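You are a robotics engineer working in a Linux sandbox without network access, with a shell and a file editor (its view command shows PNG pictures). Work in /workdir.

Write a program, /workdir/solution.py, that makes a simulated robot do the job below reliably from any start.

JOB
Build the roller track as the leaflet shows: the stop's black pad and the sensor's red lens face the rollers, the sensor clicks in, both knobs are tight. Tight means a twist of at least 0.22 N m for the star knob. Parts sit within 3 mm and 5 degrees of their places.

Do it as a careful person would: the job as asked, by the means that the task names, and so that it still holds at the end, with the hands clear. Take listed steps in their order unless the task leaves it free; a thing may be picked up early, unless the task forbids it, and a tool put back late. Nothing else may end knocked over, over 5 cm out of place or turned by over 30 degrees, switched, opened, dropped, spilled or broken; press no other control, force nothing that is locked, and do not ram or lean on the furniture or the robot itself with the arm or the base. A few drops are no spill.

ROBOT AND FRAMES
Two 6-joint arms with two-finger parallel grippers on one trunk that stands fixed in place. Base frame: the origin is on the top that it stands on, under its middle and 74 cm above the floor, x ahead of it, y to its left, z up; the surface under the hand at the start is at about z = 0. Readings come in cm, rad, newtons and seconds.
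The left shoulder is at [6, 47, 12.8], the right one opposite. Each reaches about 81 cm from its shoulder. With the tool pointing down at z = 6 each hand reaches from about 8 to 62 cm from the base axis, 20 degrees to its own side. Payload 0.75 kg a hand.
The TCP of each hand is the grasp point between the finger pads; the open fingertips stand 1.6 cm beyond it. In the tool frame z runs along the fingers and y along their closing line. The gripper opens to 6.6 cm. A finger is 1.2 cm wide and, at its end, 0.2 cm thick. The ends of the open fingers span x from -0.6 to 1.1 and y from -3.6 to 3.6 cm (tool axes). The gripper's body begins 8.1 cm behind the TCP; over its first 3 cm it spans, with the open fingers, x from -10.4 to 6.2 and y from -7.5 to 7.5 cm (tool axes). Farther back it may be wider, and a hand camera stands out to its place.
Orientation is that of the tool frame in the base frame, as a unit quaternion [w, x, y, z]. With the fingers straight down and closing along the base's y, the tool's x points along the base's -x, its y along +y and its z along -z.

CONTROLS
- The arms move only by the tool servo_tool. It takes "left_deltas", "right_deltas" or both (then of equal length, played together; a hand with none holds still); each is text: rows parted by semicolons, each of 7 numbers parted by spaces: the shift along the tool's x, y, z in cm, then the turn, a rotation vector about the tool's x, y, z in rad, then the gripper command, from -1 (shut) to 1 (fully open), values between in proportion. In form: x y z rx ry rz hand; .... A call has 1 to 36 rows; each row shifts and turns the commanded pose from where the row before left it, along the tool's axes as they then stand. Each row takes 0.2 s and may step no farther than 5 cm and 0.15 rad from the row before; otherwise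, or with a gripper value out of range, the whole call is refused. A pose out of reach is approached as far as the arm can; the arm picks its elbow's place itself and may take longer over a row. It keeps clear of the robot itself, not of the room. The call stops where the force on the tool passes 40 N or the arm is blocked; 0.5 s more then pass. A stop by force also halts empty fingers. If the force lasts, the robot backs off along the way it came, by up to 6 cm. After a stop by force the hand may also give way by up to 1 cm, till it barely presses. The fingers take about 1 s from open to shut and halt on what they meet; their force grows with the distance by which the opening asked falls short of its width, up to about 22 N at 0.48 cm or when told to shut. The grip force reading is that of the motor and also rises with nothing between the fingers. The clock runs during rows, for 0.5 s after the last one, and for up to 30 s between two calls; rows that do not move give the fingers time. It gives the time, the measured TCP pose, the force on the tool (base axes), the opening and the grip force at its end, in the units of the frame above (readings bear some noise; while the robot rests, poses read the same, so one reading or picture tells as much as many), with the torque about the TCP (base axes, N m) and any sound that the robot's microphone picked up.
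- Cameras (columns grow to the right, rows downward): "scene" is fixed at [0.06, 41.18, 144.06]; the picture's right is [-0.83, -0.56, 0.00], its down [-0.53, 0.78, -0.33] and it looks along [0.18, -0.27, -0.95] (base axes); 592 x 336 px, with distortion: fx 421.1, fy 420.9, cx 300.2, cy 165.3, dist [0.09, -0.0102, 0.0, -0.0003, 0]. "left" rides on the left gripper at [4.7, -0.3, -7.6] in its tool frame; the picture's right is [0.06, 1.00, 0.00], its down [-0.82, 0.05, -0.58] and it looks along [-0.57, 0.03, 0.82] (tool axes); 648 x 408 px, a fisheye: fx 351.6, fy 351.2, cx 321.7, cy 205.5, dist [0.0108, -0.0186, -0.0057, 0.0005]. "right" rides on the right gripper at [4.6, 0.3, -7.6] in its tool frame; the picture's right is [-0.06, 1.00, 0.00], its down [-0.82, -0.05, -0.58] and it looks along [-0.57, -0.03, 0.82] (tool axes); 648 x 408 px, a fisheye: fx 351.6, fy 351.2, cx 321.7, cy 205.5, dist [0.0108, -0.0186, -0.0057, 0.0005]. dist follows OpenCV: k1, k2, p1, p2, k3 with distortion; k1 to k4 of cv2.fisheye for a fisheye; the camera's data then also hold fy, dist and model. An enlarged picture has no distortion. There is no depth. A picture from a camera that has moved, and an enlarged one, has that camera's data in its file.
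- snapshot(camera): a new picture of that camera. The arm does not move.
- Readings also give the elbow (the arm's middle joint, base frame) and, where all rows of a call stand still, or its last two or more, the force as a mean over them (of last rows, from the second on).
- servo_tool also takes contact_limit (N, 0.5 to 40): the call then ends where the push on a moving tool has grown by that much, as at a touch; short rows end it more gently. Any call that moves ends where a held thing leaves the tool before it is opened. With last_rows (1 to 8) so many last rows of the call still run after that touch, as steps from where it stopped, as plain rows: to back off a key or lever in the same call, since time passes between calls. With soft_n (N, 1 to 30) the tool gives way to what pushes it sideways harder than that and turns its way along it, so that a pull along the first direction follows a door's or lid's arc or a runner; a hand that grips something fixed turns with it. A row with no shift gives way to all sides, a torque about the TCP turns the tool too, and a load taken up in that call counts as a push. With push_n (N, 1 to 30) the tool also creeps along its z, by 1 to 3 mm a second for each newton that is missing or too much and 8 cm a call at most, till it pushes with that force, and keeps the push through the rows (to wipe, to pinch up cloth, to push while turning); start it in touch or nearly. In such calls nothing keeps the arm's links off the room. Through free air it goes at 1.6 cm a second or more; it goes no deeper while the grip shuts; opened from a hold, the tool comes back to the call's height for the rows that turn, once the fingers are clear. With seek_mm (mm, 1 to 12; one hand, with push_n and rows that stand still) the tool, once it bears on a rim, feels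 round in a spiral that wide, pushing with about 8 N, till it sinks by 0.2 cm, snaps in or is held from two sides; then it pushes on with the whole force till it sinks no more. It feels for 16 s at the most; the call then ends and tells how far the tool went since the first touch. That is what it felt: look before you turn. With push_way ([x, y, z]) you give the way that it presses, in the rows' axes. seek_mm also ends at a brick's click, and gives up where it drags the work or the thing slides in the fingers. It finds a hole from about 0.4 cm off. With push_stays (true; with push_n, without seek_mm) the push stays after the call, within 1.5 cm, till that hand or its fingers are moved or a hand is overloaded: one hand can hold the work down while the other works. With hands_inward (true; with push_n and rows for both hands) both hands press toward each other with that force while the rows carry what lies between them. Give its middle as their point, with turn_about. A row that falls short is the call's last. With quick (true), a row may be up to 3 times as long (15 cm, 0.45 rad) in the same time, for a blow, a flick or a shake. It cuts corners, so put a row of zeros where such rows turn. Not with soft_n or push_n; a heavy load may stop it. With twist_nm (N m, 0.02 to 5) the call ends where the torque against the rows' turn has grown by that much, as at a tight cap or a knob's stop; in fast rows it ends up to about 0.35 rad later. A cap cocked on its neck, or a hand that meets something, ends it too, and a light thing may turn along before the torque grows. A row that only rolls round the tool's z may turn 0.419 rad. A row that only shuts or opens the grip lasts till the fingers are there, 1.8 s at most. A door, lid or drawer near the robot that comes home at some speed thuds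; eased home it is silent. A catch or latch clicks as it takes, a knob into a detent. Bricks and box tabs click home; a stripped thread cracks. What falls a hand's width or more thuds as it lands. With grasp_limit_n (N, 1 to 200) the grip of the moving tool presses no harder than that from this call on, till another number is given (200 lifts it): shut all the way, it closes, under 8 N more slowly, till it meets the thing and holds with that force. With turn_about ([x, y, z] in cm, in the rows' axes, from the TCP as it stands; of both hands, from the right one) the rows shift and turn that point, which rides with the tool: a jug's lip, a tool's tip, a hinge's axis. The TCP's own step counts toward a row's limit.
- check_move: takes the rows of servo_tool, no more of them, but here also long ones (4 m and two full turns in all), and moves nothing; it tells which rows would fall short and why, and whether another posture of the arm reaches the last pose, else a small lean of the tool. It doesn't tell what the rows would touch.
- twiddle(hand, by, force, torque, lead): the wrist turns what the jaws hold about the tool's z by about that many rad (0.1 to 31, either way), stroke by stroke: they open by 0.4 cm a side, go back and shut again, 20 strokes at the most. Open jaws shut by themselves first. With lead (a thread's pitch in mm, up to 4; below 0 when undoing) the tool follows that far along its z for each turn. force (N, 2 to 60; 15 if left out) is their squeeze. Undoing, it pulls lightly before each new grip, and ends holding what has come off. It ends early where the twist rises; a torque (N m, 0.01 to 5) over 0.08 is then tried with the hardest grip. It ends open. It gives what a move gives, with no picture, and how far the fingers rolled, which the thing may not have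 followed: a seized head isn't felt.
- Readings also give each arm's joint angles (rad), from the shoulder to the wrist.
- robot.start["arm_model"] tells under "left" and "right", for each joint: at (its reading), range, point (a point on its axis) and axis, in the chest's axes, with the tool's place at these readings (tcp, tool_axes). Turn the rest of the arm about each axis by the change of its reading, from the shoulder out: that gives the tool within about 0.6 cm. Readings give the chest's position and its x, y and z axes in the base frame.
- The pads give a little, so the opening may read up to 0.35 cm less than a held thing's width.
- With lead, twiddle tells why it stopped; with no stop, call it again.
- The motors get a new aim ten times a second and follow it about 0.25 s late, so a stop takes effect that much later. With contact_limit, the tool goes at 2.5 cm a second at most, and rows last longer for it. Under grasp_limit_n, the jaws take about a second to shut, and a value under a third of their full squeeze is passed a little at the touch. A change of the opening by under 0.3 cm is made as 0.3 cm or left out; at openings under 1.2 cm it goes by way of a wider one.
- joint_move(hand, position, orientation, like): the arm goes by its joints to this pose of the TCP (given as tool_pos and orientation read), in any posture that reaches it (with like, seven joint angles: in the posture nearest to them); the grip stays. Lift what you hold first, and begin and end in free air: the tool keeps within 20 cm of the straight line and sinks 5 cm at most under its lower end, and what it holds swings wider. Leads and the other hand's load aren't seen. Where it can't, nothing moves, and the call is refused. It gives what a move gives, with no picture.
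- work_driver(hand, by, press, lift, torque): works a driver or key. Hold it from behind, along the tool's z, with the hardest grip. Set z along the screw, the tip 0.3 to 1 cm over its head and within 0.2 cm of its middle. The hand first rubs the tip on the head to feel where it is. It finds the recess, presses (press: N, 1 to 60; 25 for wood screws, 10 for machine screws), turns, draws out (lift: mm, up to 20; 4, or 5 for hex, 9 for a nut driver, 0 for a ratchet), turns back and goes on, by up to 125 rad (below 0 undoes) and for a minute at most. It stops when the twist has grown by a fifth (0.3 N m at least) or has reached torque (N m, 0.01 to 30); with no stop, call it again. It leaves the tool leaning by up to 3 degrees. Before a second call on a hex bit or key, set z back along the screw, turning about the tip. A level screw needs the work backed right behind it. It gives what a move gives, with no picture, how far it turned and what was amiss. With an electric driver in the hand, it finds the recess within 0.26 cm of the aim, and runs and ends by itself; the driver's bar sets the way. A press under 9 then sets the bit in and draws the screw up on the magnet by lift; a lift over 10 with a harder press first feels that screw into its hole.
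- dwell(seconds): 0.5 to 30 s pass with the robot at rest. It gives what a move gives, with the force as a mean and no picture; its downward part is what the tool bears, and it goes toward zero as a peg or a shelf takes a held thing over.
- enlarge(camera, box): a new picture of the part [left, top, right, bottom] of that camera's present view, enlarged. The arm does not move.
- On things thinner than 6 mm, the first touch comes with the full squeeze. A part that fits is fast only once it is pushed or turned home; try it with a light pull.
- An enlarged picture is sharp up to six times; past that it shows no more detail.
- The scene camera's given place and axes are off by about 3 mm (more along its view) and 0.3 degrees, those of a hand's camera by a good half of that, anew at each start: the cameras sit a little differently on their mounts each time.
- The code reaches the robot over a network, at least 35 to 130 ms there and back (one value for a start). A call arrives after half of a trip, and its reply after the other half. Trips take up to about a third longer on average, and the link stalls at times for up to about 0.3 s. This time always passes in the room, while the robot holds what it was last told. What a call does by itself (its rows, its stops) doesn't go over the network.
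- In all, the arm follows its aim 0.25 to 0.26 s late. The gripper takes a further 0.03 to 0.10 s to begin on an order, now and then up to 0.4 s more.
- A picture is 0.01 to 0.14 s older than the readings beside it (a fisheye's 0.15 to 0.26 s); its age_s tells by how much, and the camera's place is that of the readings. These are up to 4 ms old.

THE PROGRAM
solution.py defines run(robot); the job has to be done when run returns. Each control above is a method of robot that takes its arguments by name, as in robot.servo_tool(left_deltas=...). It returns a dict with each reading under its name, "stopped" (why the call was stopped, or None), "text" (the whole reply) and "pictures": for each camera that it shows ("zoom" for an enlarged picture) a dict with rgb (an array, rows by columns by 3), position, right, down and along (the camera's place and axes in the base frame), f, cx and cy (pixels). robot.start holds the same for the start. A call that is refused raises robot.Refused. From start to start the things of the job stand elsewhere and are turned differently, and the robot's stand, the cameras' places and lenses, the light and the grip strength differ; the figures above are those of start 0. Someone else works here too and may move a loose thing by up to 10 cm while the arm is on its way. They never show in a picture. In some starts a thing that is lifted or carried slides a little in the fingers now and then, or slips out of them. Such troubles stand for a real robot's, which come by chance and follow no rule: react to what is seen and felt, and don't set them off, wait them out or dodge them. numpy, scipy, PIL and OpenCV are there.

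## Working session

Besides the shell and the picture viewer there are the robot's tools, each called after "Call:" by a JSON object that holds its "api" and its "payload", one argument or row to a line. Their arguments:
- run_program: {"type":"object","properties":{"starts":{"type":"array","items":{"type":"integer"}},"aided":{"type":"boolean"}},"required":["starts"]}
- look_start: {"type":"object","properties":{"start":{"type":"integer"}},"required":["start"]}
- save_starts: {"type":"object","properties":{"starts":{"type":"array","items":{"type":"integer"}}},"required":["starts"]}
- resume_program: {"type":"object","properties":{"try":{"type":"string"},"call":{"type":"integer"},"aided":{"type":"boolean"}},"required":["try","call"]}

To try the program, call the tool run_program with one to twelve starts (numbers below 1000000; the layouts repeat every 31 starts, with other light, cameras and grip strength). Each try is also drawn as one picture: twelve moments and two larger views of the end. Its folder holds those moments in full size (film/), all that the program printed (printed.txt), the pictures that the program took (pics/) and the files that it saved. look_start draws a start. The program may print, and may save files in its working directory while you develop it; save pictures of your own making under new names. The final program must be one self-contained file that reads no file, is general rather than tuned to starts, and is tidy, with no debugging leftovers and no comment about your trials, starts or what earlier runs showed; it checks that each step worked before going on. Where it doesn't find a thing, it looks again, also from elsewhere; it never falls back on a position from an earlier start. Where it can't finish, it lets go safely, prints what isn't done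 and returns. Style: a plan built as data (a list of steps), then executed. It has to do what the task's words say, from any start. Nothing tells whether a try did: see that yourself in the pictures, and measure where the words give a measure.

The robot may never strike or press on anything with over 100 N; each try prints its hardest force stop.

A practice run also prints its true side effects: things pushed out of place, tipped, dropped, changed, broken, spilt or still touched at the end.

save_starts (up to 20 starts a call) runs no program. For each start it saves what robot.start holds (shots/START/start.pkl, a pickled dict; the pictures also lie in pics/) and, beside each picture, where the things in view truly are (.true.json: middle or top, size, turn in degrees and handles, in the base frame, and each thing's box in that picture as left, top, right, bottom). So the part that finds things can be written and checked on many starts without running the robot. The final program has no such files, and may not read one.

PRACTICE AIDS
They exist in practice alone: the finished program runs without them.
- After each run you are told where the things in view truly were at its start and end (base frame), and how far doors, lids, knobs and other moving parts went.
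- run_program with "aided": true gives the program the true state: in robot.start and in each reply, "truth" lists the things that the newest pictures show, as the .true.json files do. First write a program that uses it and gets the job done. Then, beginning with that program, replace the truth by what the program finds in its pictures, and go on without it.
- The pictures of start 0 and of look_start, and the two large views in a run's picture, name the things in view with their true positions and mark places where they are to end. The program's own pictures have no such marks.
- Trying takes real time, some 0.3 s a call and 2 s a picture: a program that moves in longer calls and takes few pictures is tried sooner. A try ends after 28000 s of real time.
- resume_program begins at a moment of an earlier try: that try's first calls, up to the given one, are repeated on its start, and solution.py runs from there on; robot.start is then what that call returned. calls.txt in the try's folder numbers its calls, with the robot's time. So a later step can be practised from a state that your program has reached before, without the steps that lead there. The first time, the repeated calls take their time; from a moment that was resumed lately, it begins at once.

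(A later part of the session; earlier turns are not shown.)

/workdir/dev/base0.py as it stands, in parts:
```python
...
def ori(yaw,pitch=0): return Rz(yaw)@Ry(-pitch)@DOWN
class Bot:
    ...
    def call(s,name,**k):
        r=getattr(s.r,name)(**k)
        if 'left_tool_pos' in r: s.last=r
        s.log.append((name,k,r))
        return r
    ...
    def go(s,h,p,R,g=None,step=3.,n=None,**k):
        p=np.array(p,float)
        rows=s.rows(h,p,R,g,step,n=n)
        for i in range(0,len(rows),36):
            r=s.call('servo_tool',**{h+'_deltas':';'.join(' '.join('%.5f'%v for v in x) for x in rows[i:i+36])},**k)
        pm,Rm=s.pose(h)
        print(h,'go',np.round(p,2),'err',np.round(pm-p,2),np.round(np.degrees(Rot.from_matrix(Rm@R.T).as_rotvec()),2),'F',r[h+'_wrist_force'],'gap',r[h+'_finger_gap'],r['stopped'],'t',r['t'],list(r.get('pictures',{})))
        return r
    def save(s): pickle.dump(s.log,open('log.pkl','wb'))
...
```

Call:
{"api": "run_program", "payload": {
  "starts": [0],
  "aided": true
}}

```text
start 0: the program ran to its end; ended at 61 s after 69 calls; force stops 0; side effects: none; picture: runs/004_start0/film.png
truly, at the start (base frame, cm): track frame middle [28.9, 3.7, 3.2], turned -82.0 degrees; steel roller middle [34.7, 38.3, 2.2], turned -90.0 degrees; steel roller middle [27.3, -21.6, 2.2], turned -93.0 degrees; steel roller middle [34.8, 27.1, 2.2], turned -90.0 degrees; steel roller middle [26.7, -32.8, 2.2], turned -93.0 degrees; brake roller middle [34.7, 32.7, 2.2], turned -90.0 degrees; brake roller middle [27.0, -27.2, 2.2], turned -93.0 degrees; end stop middle [35.2, -46.7, 2.5], turned -100.0 degrees; guide rail middle [51.5, 26.4, 0.8], turned 87.0 degrees; guide rail middle [56.5, -8.9, 0.8], turned -91.0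 degrees; star knob middle [34.2, 46.4, 1.3], turned -68.0 degrees; star knob middle [30.8, 53.0, 1.3], turned -79.0 degrees; photo sensor middle [65.7, -26.2, 1.0], turned -32.0 degrees; roller cradle middle [27.0, -27.3, 1.3], turned -93.0 degrees; roller cradle middle [34.7, 32.6, 1.3], turned -90.0 degrees; leaflet middle [69.5, 3.7, 13.3], turned -90.0 degrees
truly, at the end (base frame, cm): track frame middle [28.9, 3.7, 3.2], turned -82.0 degrees; steel roller middle [34.7, 38.3, 2.2], turned -90.0 degrees; steel roller middle [27.3, -21.6, 2.2], turned -93.0 degrees; steel roller middle [34.8, 27.1, 2.2], turned -90.0 degrees; steel roller middle [26.7, -32.8, 2.2], turned -93.0 degrees; brake roller middle [34.7, 32.7, 2.2], turned -90.0 degrees; brake roller middle [27.0, -27.2, 2.2], turned -93.0 degrees; end stop middle [35.2, -46.7, 2.5], turned -100.0 degrees; guide rail middle [51.5, 26.4, 0.8], turned 87.0 degrees; guide rail middle [56.5, -8.9, 0.8], turned -91.0 degrees; star knob middle [34.2, 46.4, 1.3], turned -68.0 degrees; star knob middle [30.8, 53.0, 1.3], turned -79.0 degrees; photo sensor middle [65.7, -26.2, 1.0], turned -32.0 degrees; roller cradle middle [34.7, 32.6, 1.3], turned -90.0 degrees; roller cradle middle [27.0, -27.3, 1.3], turned -93.0 degrees; leaflet middle [69.5, 3.7, 13.3], turned -90.0 degrees
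69 -0.11] F [1.7, 2.2, 2.8] gap 6.59 None t 16.3 []
look [24, -8, 27] [26.  -6.1 18.5] [0.95 0.33 0.   1.32 0.39 1.52 0.89] 51.3
right go [25.96 -6.11 18.52] err [-0.27 -0.78 -0.21] [-1.21  0.06  0.23] F [-3.0, -4.0, -1.8] gap 6.59 None t 19.7 []
look [33, -12, 17] [37.2 -8.1 10.2] [0.73 0.34 0.   1.62 0.53 0.93 0.45] 45.8
right go [37.23 -8.11 10.19] err [-0.42  0.39  0.37] [ 0.31 -0.03  0.11] F [0.5, 0.8, 2.0] gap 6.59 None t 22.4 []
look [32, -18, 14] [ 36.4 -13.2   8. ] [ 0.85  0.25  0.    1.78 -0.05  0.84  0.  ] 42.5
right go [ 36.4  -13.15   7.96] err [ 0.37 -0.27 -1.04] [-0.34  1.32 -1.  ] F [3.2, 3.6, -1.0] gap 6.59 None t 26.0 []
look [14, -16, 15] [ 17.3 -11.8   7.9] [ 1.27  0.09  0.    1.98 -0.02  0.97  0.41] 38.1
right go [ 17.34 -11.8    7.89] err [0.21 0.12 0.24] [ 0.21 -1.19  0.26] F [1.7, 4.2, -0.6] gap 6.59 None t 29.1 []
right go [ 25. -30.  25.] err [-0.61 -0.1  -0.29] [ 0.34 -0.34  0.92] F [-0.4, -0.2, -3.6] gap 6.59 None t 32.7 []
look [33, -30, 16] [ 37.2 -28.6   8.3] [0.43 0.1  0.   1.96 0.22 1.07 0.32] 38.6
right go [ 37.2  -28.55   8.28] err [-0.24  0.12  0.63] [ 0.5   0.18 -0.65] F [-4.1, -1.7, -0.2] gap 6.59 None t 34.6 []
look [38, -36, 18] [ 40.  -40.9  10.9] [ 0.24  0.08  0.    1.89 -0.12  1.25  1.32] 40.1
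right go [ 40.03 -40.94  10.87] err [0.3  0.14 0.01] [0.62 0.19 0.63] F [-4.8, -0.2, -0.7] gap 6.59 None t 38.4 []
look [52, -32, 14] [ 58.  -29.1   8.1] [ 0.34  0.53  0.    1.33 -0.02  0.98 -0.19] 51.1
right go [ 57.99 -29.06   8.1 ] err [-0.05 -0.62 -0.12] [-0.52  0.44 -0.95] F [-6.2, -2.0, -0.2] gap 6.59 None t 43.0 []
right go [ 35. -35.  25.] err [ 0.34 -0.27 -0.25] [-0.46 -0.57 -0.34] F [4.0, 1.0, 1.6] gap 6.59 None t 46.7 []
look [27, 46, 12] [32.6 46.   5.1] [ 0.04 -0.19  0.    2.42 -0.01  0.77  0.05] 26.9
left go [32.62 46.    5.08] err [ 0.08 -0.3   0.36] [-0.33 -0.41 -0.25] F [-0.5, -0.8, 1.1] gap 6.59 None t 49.1 []
left go [35. 35. 25.] err [-0.14  0.36 -0.11] [ 0.34  0.11 -0.11] F [-4.2, 1.9, -1.7] gap 6.59 None t 52.5 []
look [44, 30, 14] [49.3 29.   6.9] [0.35 0.38 0.   1.6  0.12 1.03 0.3 ] 46.3
left go [49.35 28.99  6.94] err [-0.25 -0.45  0.1 ] [ 0.45  0.58 -0.18] F [-5.1, 2.1, 0.2] gap 6.59 None t 54.6 []
left go [35. 30. 20.] err [ 0.5  -0.51 -0.24] [-0.23  0.11 -0.11] F [3.8, -2.0, 1.7] gap 6.59 None t 57.8 []
look [33, 20, 15] [36.6 15.8  8. ] [ 0.74  0.28  0.    1.72  0.14  1.03 -0.01] 43.9
left go [36.64 15.81  8.03] err [-0.26  0.63  0.14] [1.04 0.04 0.8 ] F [-2.7, 3.2, -1.2] gap 6.59 None t 59.8 []
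```

```bash
cd /workdir; head -14 runs/004_start0/printed.txt; ls runs/004_start0/pics/*.png | xargs -n1 basename | tr '\n' ' '
cat > dev/mont.py <<'EOF'
import sys
from PIL import Image, ImageDraw
def mont(files,out='/workdir/pics/a.png',cols=2,rot=False,scale=1):
    ims=[Image.open(f).convert('RGB') for f in files]
    if rot: ims=[i.rotate(180) for i in ims]
    if scale!=1: ims=[i.resize((int(i.width*scale),int(i.height*scale)),Image.LANCZOS) for i in ims]
    w=max(i.width for i in ims); rows=[ims[i:i+cols] for i in range(0,len(ims),cols)]
    M=Image.new('RGB',(w*cols,sum(max(i.height for i in r) for r in rows))); y=0; k=0
    for r in rows:
        for j,i in enumerate(r):
            M.paste(i,(j*w,y)); ImageDraw.Draw(M).text((j*w+3,y+3),files[k].split('/')[-1][:-4],fill=(255,0,255)); k+=1
        y+=max(i.height for i in r)
    M.save(out)
if __name__=='__main__':
    import glob,argparse
    a=argparse.ArgumentParser(); a.add_argument('run'); a.add_argument('n',nargs='+'); a.add_argument('-r',action='store_true'); a.add_argument('-c',type=int,default=2); a.add_argument('-o',default='a'); a.add_argument('-s',type=float,default=1)
    a=a.parse_args(); d=sorted(glob.glob(f'/workdir/runs/{a.run}*'))[0]
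    mont([sorted(glob.glob(f'{d}/pics/{int(n):03d}_*.png'))[0] for n in a.n],f'/workdir/pics/{a.o}.png',a.c,a.r,a.s)
EOF
```

```text
left go [25. 45. 30.] err [ 0.04  0.14 -0.14] [-0.92 -0.46  0.23] F [2.8, -0.2, 2.6] gap 6.59 None t 3.0 []
left go [25. 45. 30.] err [ 0.02  0.14 -0.15] [-0.92 -0.34  0.11] F [2.9, -1.8, 2.5] gap 6.59 None t 3.7 []
left go [25. 45. 30.] err [ 0.01  0.15 -0.16] [-0.92 -0.34  0.11] F [3.3, -0.7, 2.6] gap 6.59 None t 4.5 []
left go [25. 45. 30.] err [ 0.    0.15 -0.16] [-0.92 -0.34  0.11] F [2.7, -1.3, 2.0] gap 6.59 None t 5.3 []
left go [25. 45. 30.] err [-0.01  0.15 -0.17] [-0.92 -0.34  0.11] F [1.9, -1.3, 1.8] gap 6.59 None t 6.0 []
left go [25.  45.  29.8] err [ 0.02  0.19 -0.09] [-0.92 -0.23  0.11] F [2.9, -2.1, 2.5] gap 6.59 None t 6.8 []
left go [25.  45.  29.6] err [-0.03  0.19 -0.07] [-0.92 -0.23  0.11] F [2.6, -0.8, 3.2] gap 6.59 None t 7.6 []
left go [25.  45.  29.4] err [-0.02  0.19 -0.09] [-0.92 -0.23  0.11] F [2.2, -0.9, 2.8] gap 6.59 None t 8.3 []
left go [25.  45.  29.2] err [-0.02  0.19 -0.13] [-0.92 -0.23  0.11] F [3.1, -0.5, 2.7] gap 6.59 None t 9.1 []
left go [25. 45. 29.] err [-0.03  0.2  -0.09] [-0.92 -0.11  0.11] F [1.4, -0.6, 2.5] gap 6.59 None t 9.9 []
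look [33, -8, 30] [39.9 -5.3 25.1] [0.88 0.23 0.   1.31 0.04 1.01 0.95] 51.4
right go [39.92 -5.31 25.07] err [-0.39 -0.09  0.18] [-0.52 -0.12  0.58] F [-3.1, -2.0, 0.1] gap 6.59 None t 11.7 []
right go [ 25. -40.  30.] err [ 0.14  0.24 -0.11] [ 0.92 -0.69 -0.11] F [1.7, 2.2, 2.8] gap 6.59 None t 16.3 []
look [24, -8, 27] [26.  -6.1 18.5] [0.95 0.33 0.   1.32 0.39 1.52 0.89] 51.3
000_left.png 000_right.png 000_scene.png 015_right.png 016_zoom.png 017_zoom.png 018_zoom.png 019_zoom.png 020_zoom.png 022_scene.png 023_zoom.png 024_zoom.png 025_zoom.png 026_zoom.png 027_zoom.png 030_right.png 031_zoom.png 035_right.png 036_zoom.png 039_right.png 040_zoom.png 044_right.png 045_zoom.png 050_right.png 051_zoom.png 054_right.png 055_zoom.png 059_right.png 060_zoom.png 065_left.png 066_zoom.png 071_left.png 072_zoom.png 077_left.png 078_zoom.png 
```

```bash
cd /workdir; python3 dev/mont.py 004 16 17 18 19 20 15 -r -c 3; python3 dev/mont.py 004 22 23 24 25 26 27 -c 3 -o b; python3 dev/mont.py 004 30 35 39 31 36 40 -r -c 3 -o c
```

```text
(no output)
```

View /workdir/pics/a.png

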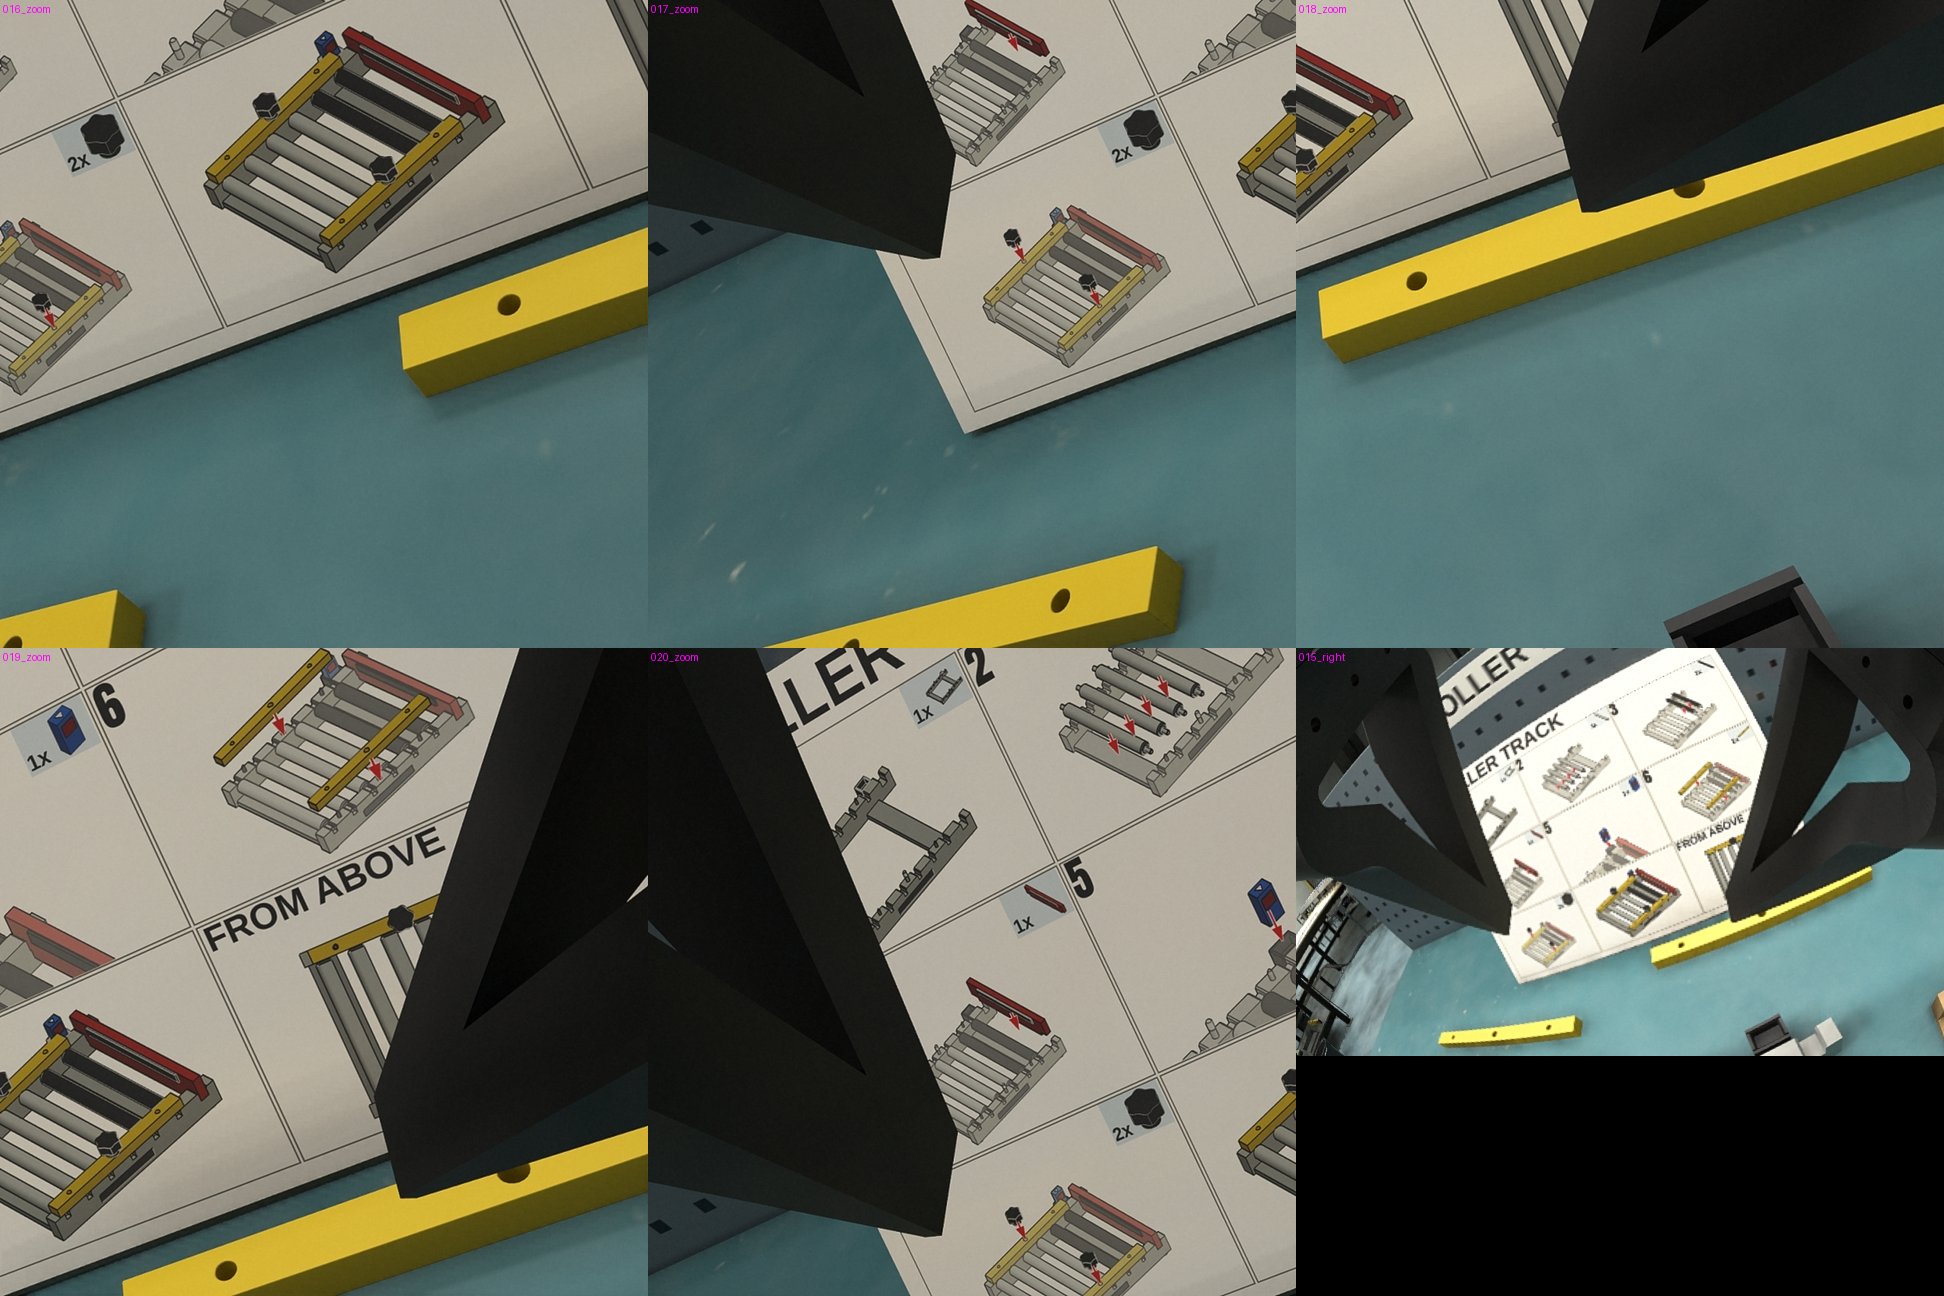

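View /workdir/pics/b.png

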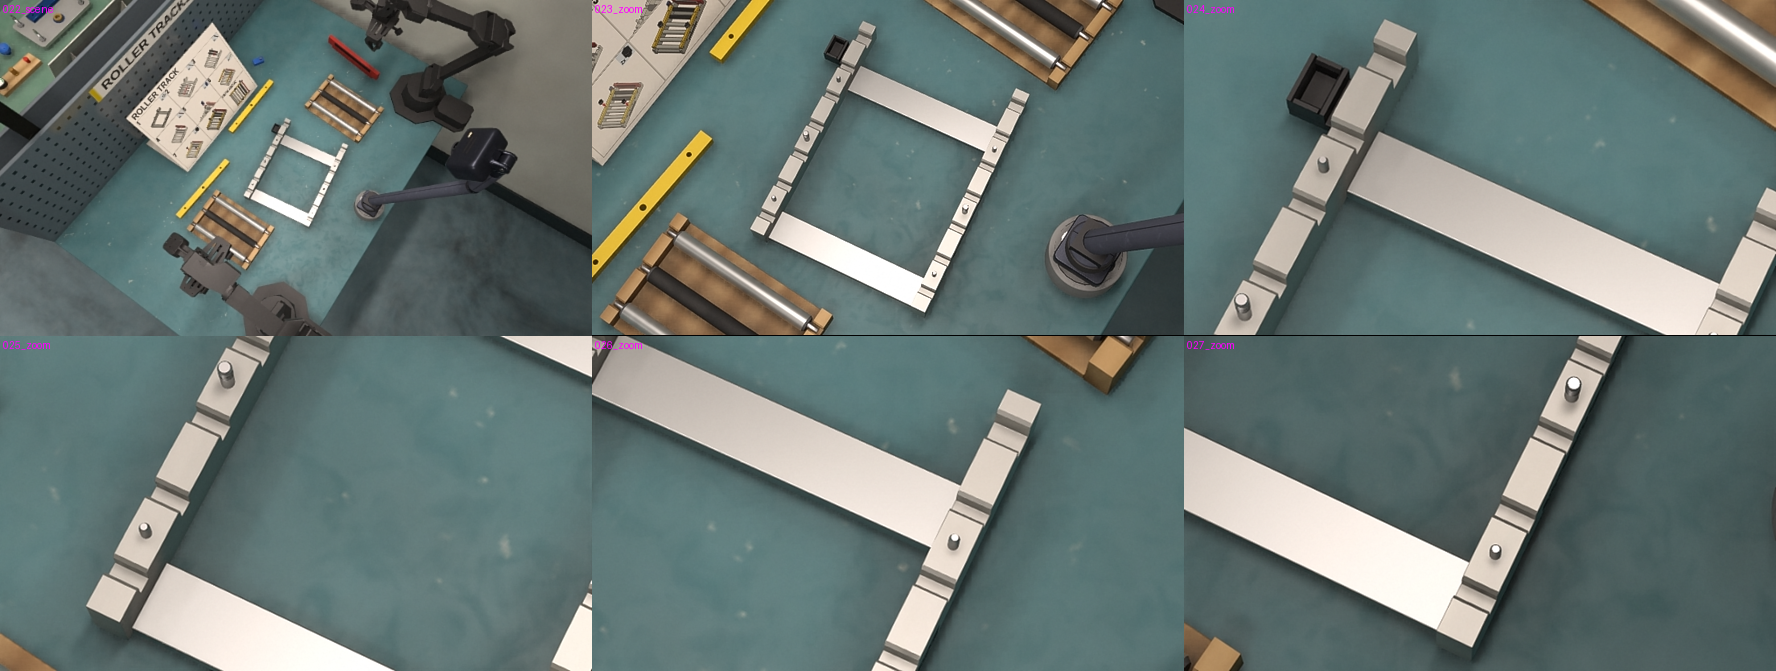

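View /workdir/pics/c.png

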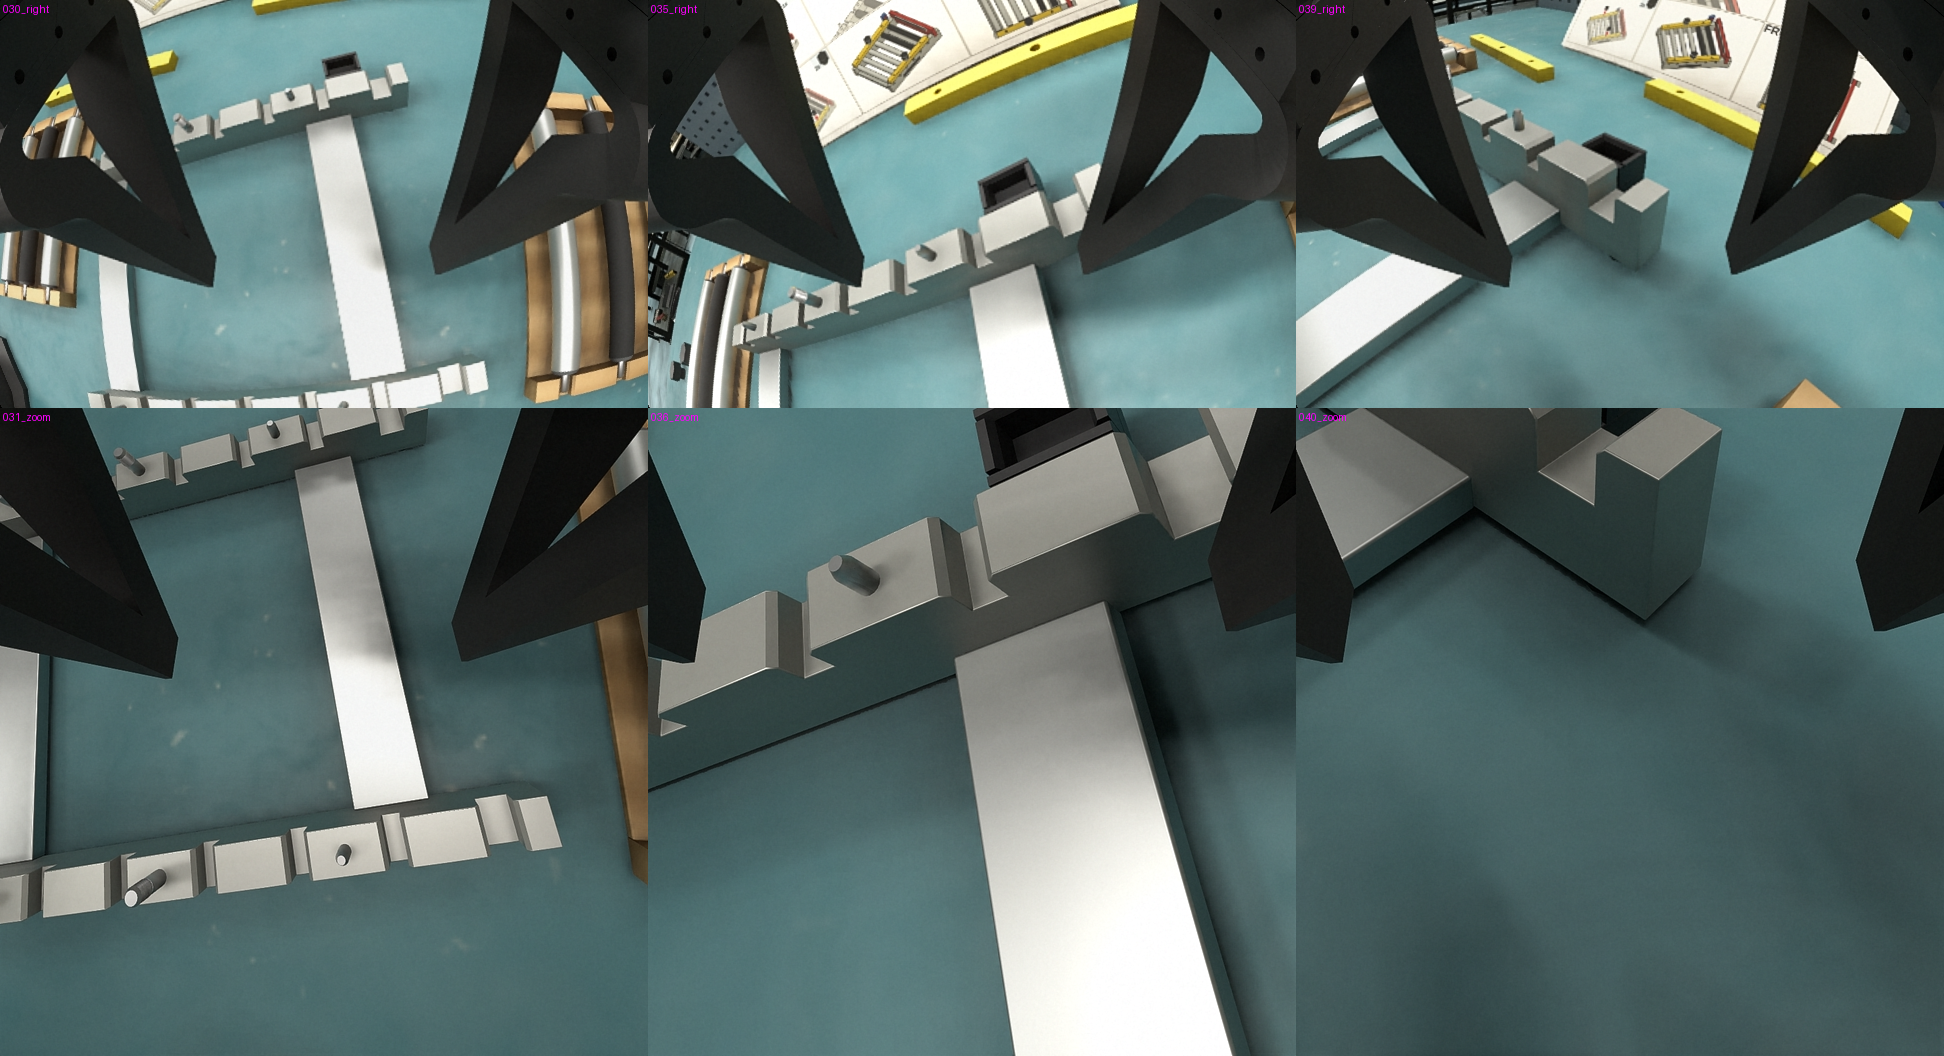

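```bash
cd /workdir; python3 dev/mont.py 004 50 54 59 51 55 60 -r -c 3 -o a; python3 dev/mont.py 004 65 71 77 66 72 78 -r -c 3 -o b
```

```text
(no output)
```

View /workdir/pics/a.png

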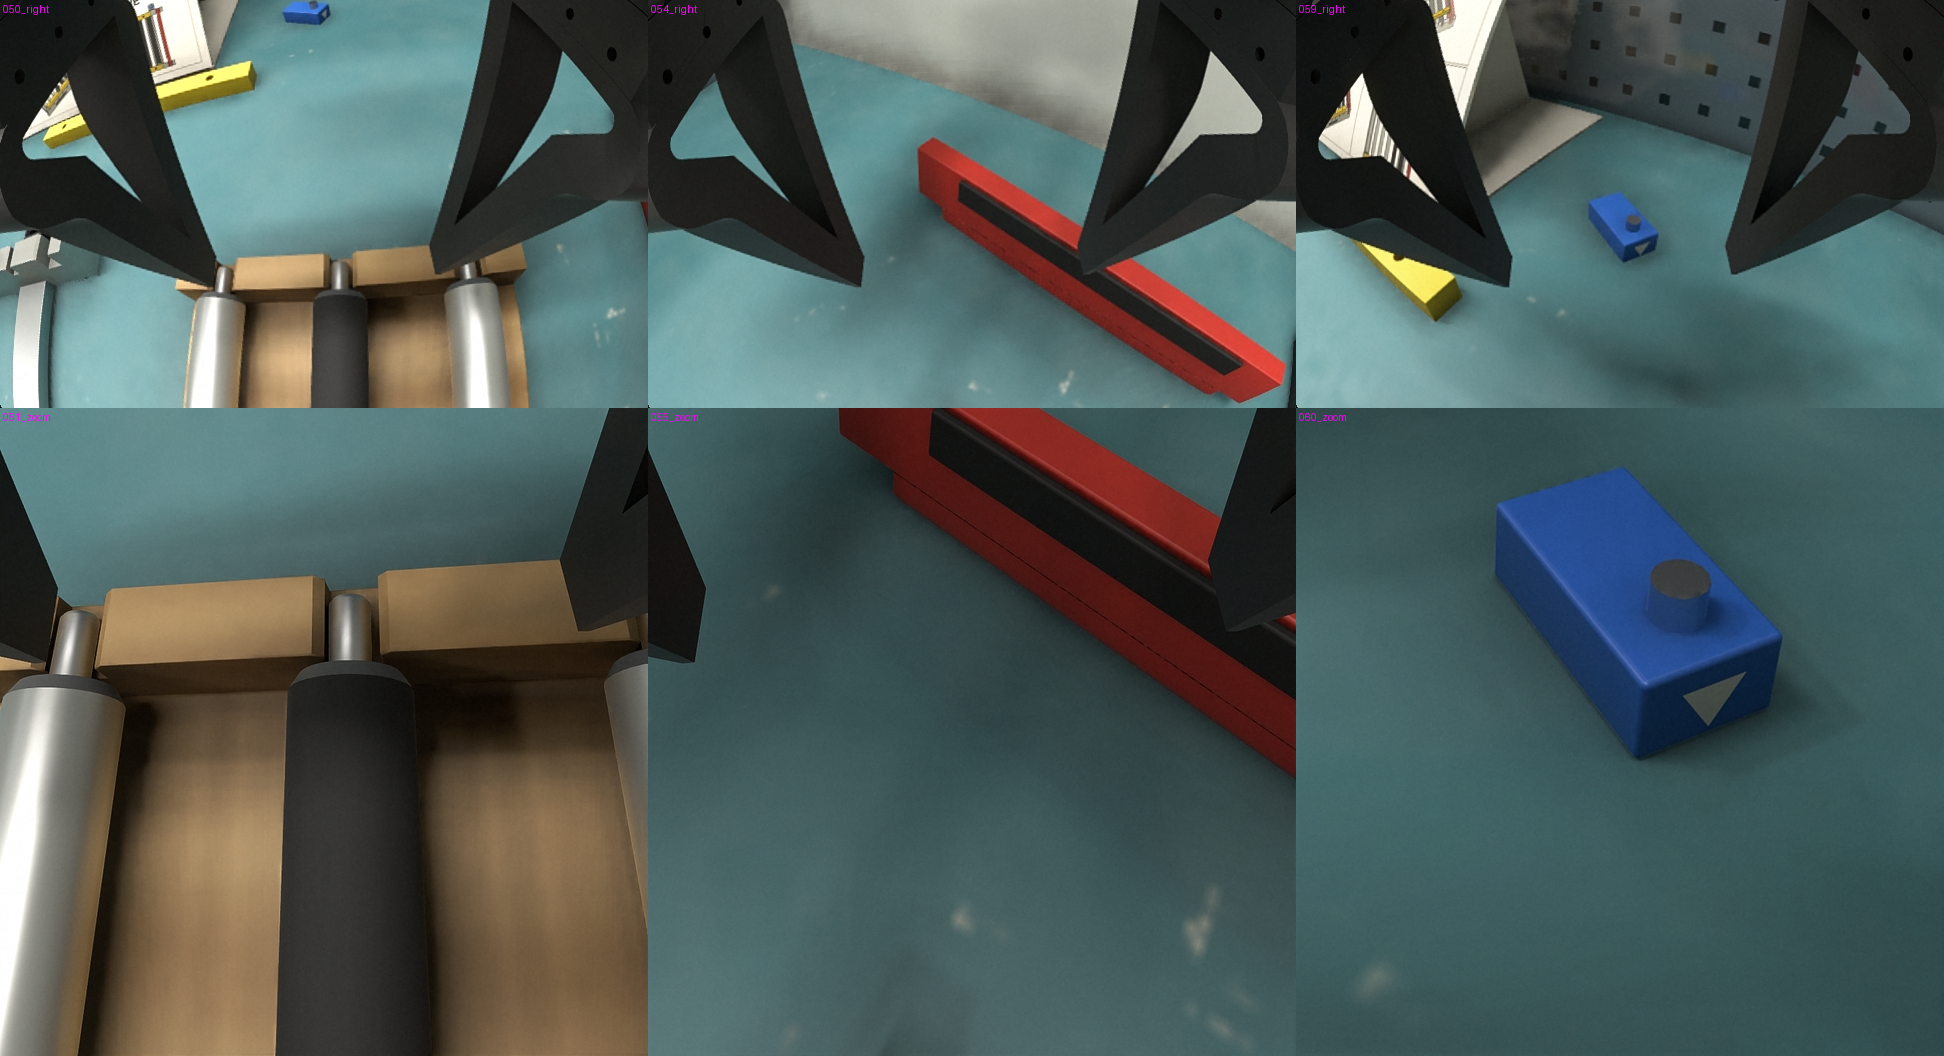

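View /workdir/pics/b.png

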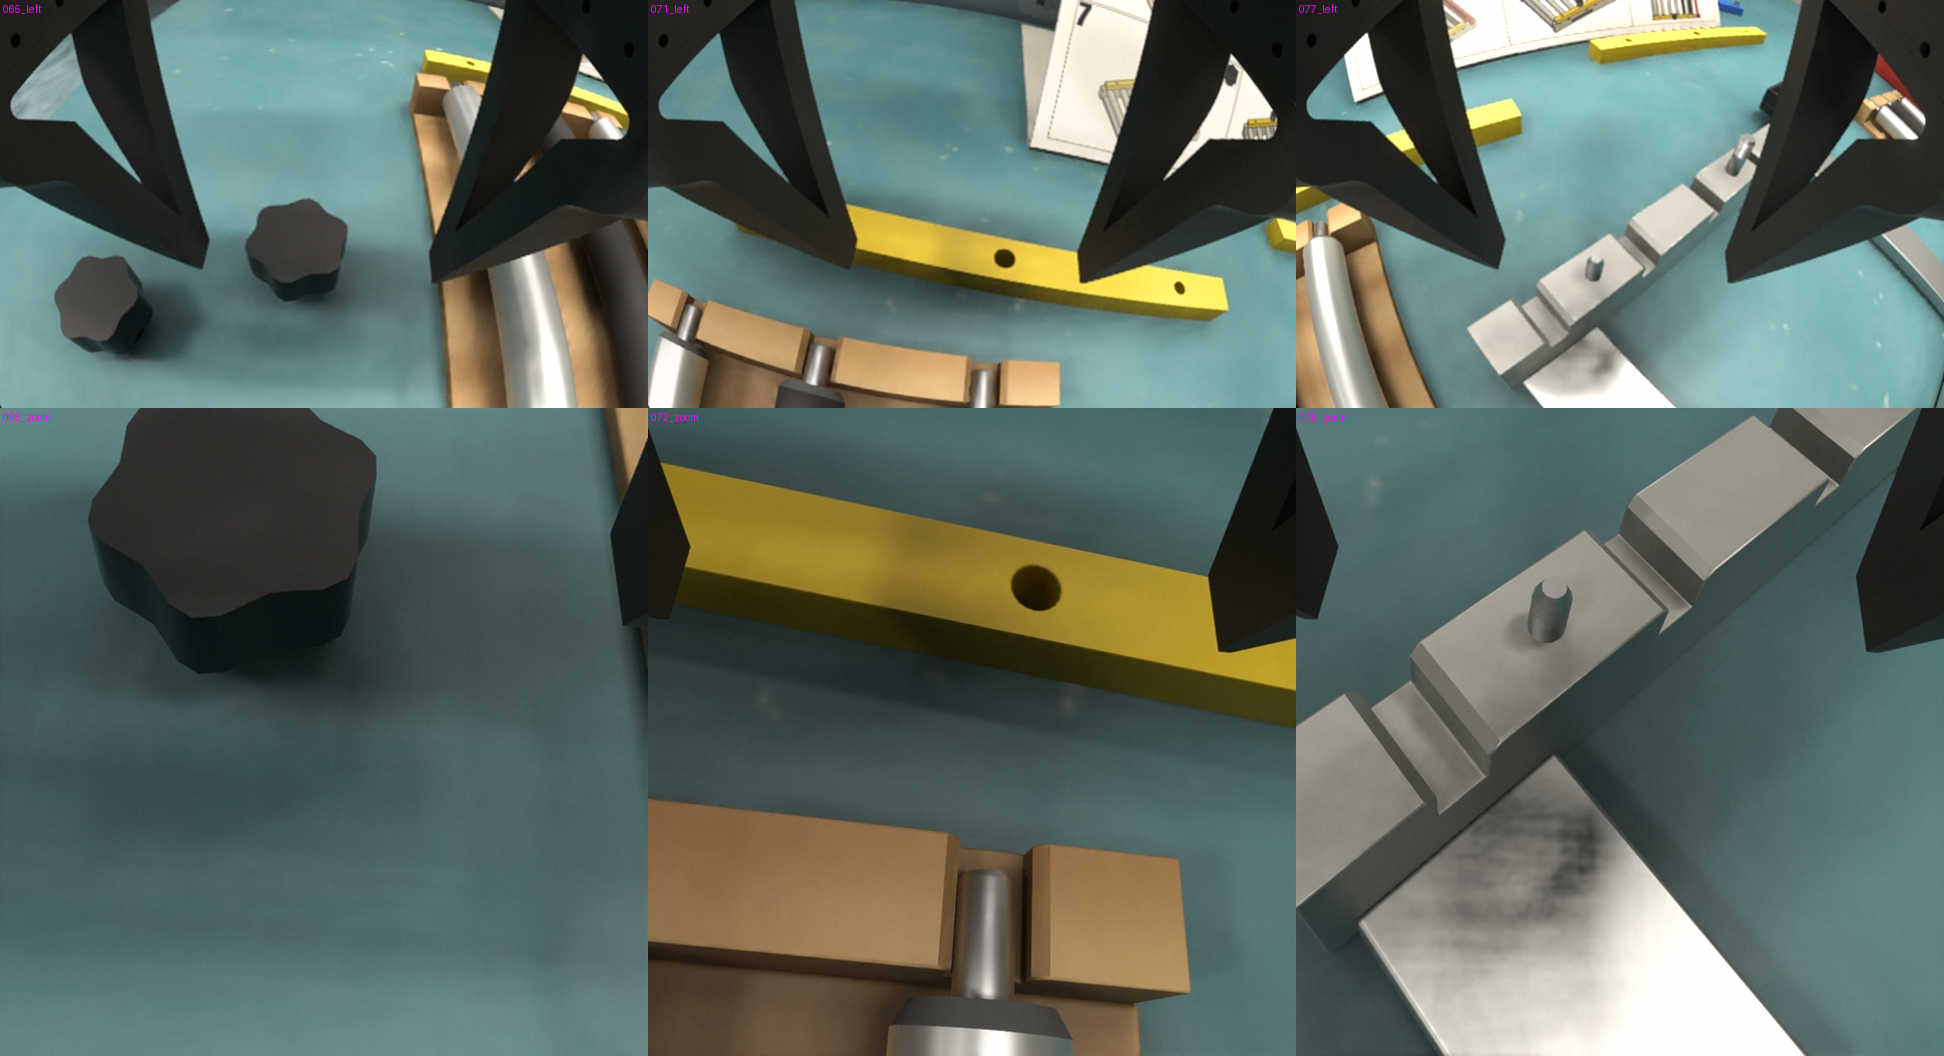

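```bash
cd /workdir; python3 - <<'EOF'
import json,glob
for i in range(16):
    seen={}
    for f in glob.glob(f'shots/{i}/pics/*.true.json'):
        for t in json.load(open(f))['things']: seen[(t['name'],tuple(t['centre']))]=t
    print(i,' | '.join(f"{t['name'].split()[-1]} z{t['centre'][2]} {t['size']} t{t['tilt']} {t['foot_top_z']}" for t in seen.values() if t['name'] in('photo sensor','end stop','track frame')), sorted(set((t['name'][:5],t['tilt'],t['centre'][2],tuple(t['size'])) for t in seen.values() if t['name'] in('star knob','guide rail'))), [k for t in seen.values() for k in t if k not in('name','centre','size','yaw','tilt','foot_top_z','box')])
EOF
cat > solution.py <<'EOF'
import sys; sys.path.insert(0,'/workdir/dev')
from base0 import *
import cv2
def proj(c,P):
    C=np.array([c['right'],c['down'],c['along']]); x=C@(np.array(P)-c['position']); u=x[:2]/x[2]; r2=u@u; k=c['dist']
    u=u*(1+k[0]*r2+k[1]*r2*r2); return u*c['f']+[c['cx'],c['cy']], x[2]
def run(robot):
    b=Bot(robot)
    b.go('left',[20,72,30],ori(45))
    b.go('right',[20,-72,30],ori(-45))
    r=b.call('snapshot',camera='scene'); c=r['pictures']['scene']
    for t in r['truth']:
        if t['name'] in('photo sensor','track frame','leaflet','end stop'):
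            u,z=proj(c,t['centre']); s={'photo sensor':5,'track frame':20,'leaflet':17,'end stop':12}[t['name']]*c['f']/z
            box=[max(0,int(u[0]-s*1.76)),max(0,int(u[1]-s)),min(592,int(u[0]+s*1.76)),min(336,int(u[1]+s))]
            try: z=b.call('enlarge',camera='scene',box=box)
            except robot.Refused as e: print(e); continue
            cv2.imwrite(t['name'].split()[-1]+'.png',z['pictures']['zoom']['rgb'][...,::-1])
    b.save()
EOF
```

```text
0 frame z3.2 [32.5, 27.6, 6.4] t0 [0.0, 6.4] | stop z2.5 [1.7, 24.8, 5.0] t0 [0.0, 5.0] | sensor z1.0 [2.2, 2.0, 4.2] t90 [0.0, 2.0] [('guide', 0, 0.8, (25.6, 2.0, 1.6)), ('star ', 0, 1.3, (3.4, 3.4, 2.5))] []
1 frame z3.2 [32.5, 27.6, 6.4] t0 [0.0, 6.4] | stop z2.5 [1.7, 24.8, 5.0] t0 [0.0, 5.0] | sensor z1.0 [2.2, 2.0, 4.2] t90 [0.0, 2.0] [('guide', 0, 0.8, (25.6, 2.0, 1.6)), ('star ', 0, 1.3, (3.4, 3.4, 2.5))] []
2 frame z3.2 [32.5, 27.6, 6.4] t0 [0.0, 6.4] | stop z2.5 [1.7, 24.8, 5.0] t0 [0.0, 5.0] | sensor z1.0 [2.2, 2.0, 4.2] t90 [0.0, 2.0] [('guide', 0, 0.8, (25.6, 2.0, 1.6)), ('star ', 0, 1.3, (3.4, 3.4, 2.5))] []
3 frame z3.2 [32.5, 27.6, 6.4] t0 [0.0, 6.4] | stop z2.5 [1.7, 24.8, 5.0] t0 [0.0, 5.0] | sensor z1.0 [2.2, 2.0, 4.2] t90 [0.0, 2.0] [('guide', 0, 0.8, (25.6, 2.0, 1.6)), ('star ', 0, 1.3, (3.4, 3.4, 2.5))] []
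4 frame z3.2 [32.5, 27.6, 6.4] t0 [0.0, 6.4] | stop z2.5 [1.7, 24.8, 5.0] t0 [0.0, 5.0] | sensor z1.0 [2.2, 2.0, 4.2] t90 [0.0, 2.0] [('guide', 0, 0.8, (25.6, 2.0, 1.6)), ('star ', 0, 1.3, (3.4, 3.4, 2.5))] []
5 frame z3.2 [32.5, 27.6, 6.4] t0 [0.0, 6.4] | stop z2.5 [1.7, 24.8, 5.0] t0 [0.0, 5.0] | sensor z1.0 [2.2, 2.0, 4.2] t90 [0.0, 2.0] [('guide', 0, 0.8, (25.6, 2.0, 1.6)), ('star ', 0, 1.3, (3.4, 3.4, 2.5))] []
6 frame z3.2 [32.5, 27.6, 6.4] t0 [0.0, 6.4] | stop z2.5 [1.7, 24.8, 5.0] t0 [0.0, 5.0] | sensor z1.0 [2.2, 2.0, 4.2] t90 [0.0, 2.0] [('guide', 0, 0.8, (25.6, 2.0, 1.6)), ('star ', 0, 1.3, (3.4, 3.4, 2.5))] []
7 frame z3.2 [32.5, 27.6, 6.4] t0 [0.0, 6.4] | stop z2.5 [1.7, 24.8, 5.0] t0 [0.0, 5.0] | sensor z1.0 [2.2, 2.0, 4.2] t90 [0.0, 2.0] [('guide', 0, 0.8, (25.6, 2.0, 1.6)), ('star ', 0, 1.3, (3.4, 3.4, 2.5))] []
8 frame z3.2 [32.5, 27.6, 6.4] t0 [0.0, 6.4] | stop z2.5 [1.7, 24.8, 5.0] t0 [0.0, 5.0] | sensor z1.0 [2.2, 2.0, 4.2] t90 [0.0, 2.0] [('guide', 0, 0.8, (25.6, 2.0, 1.6)), ('star ', 0, 1.3, (3.4, 3.4, 2.5))] []
9 frame z3.2 [32.5, 27.6, 6.4] t0 [0.0, 6.4] | stop z2.5 [1.7, 24.8, 5.0] t0 [0.0, 5.0] | sensor z1.0 [2.2, 2.0, 4.2] t90 [0.0, 2.0] [('guide', 0, 0.8, (25.6, 2.0, 1.6)), ('star ', 0, 1.3, (3.4, 3.4, 2.5))] []
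10 frame z3.2 [32.5, 27.6, 6.4] t0 [0.0, 6.4] | stop z2.5 [1.7, 24.8, 5.0] t0 [0.0, 5.0] | sensor z1.0 [2.2, 2.0, 4.2] t90 [0.0, 2.0] [('guide', 0, 0.8, (25.6, 2.0, 1.6)), ('star ', 0, 1.3, (3.4, 3.4, 2.5))] []
11 frame z3.2 [32.5, 27.6, 6.4] t0 [0.0, 6.4] | stop z2.5 [1.7, 24.8, 5.0] t0 [0.0, 5.0] | sensor z1.0 [2.2, 2.0, 4.2] t90 [0.0, 2.0] [('guide', 0, 0.8, (25.6, 2.0, 1.6)), ('star ', 0, 1.3, (3.4, 3.4, 2.5))] []
12 frame z3.2 [32.5, 27.6, 6.4] t0 [0.0, 6.4] | stop z2.5 [1.7, 24.8, 5.0] t0 [0.0, 5.0] | sensor z1.0 [2.2, 2.0, 4.2] t90 [0.0, 2.0] [('guide', 0, 0.8, (25.6, 2.0, 1.6)), ('star ', 0, 1.3, (3.4, 3.4, 2.5))] []
13 frame z3.2 [32.5, 27.6, 6.4] t0 [0.0, 6.4] | stop z2.5 [1.7, 24.8, 5.0] t0 [0.0, 5.0] | sensor z1.0 [2.2, 2.0, 4.2] t90 [0.0, 2.0] [('guide', 0, 0.8, (25.6, 2.0, 1.6)), ('star ', 0, 1.3, (3.4, 3.4, 2.5))] []
14 frame z3.2 [32.5, 27.6, 6.4] t0 [0.0, 6.4] | stop z2.5 [1.7, 24.8, 5.0] t0 [0.0, 5.0] | sensor z1.0 [2.2, 2.0, 4.2] t90 [0.0, 2.0] [('guide', 0, 0.8, (25.6, 2.0, 1.6)), ('star ', 0, 1.3, (3.4, 3.4, 2.5))] []
15 frame z3.2 [32.5, 27.6, 6.4] t0 [0.0, 6.4] | stop z2.5 [1.7, 24.8, 5.0] t0 [0.0, 5.0] | sensor z1.0 [2.2, 2.0, 4.2] t90 [0.0, 2.0] [('guide', 0, 0.8, (25.6, 2.0, 1.6)), ('star ', 0, 1.3, (3.4, 3.4, 2.5))] []
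```

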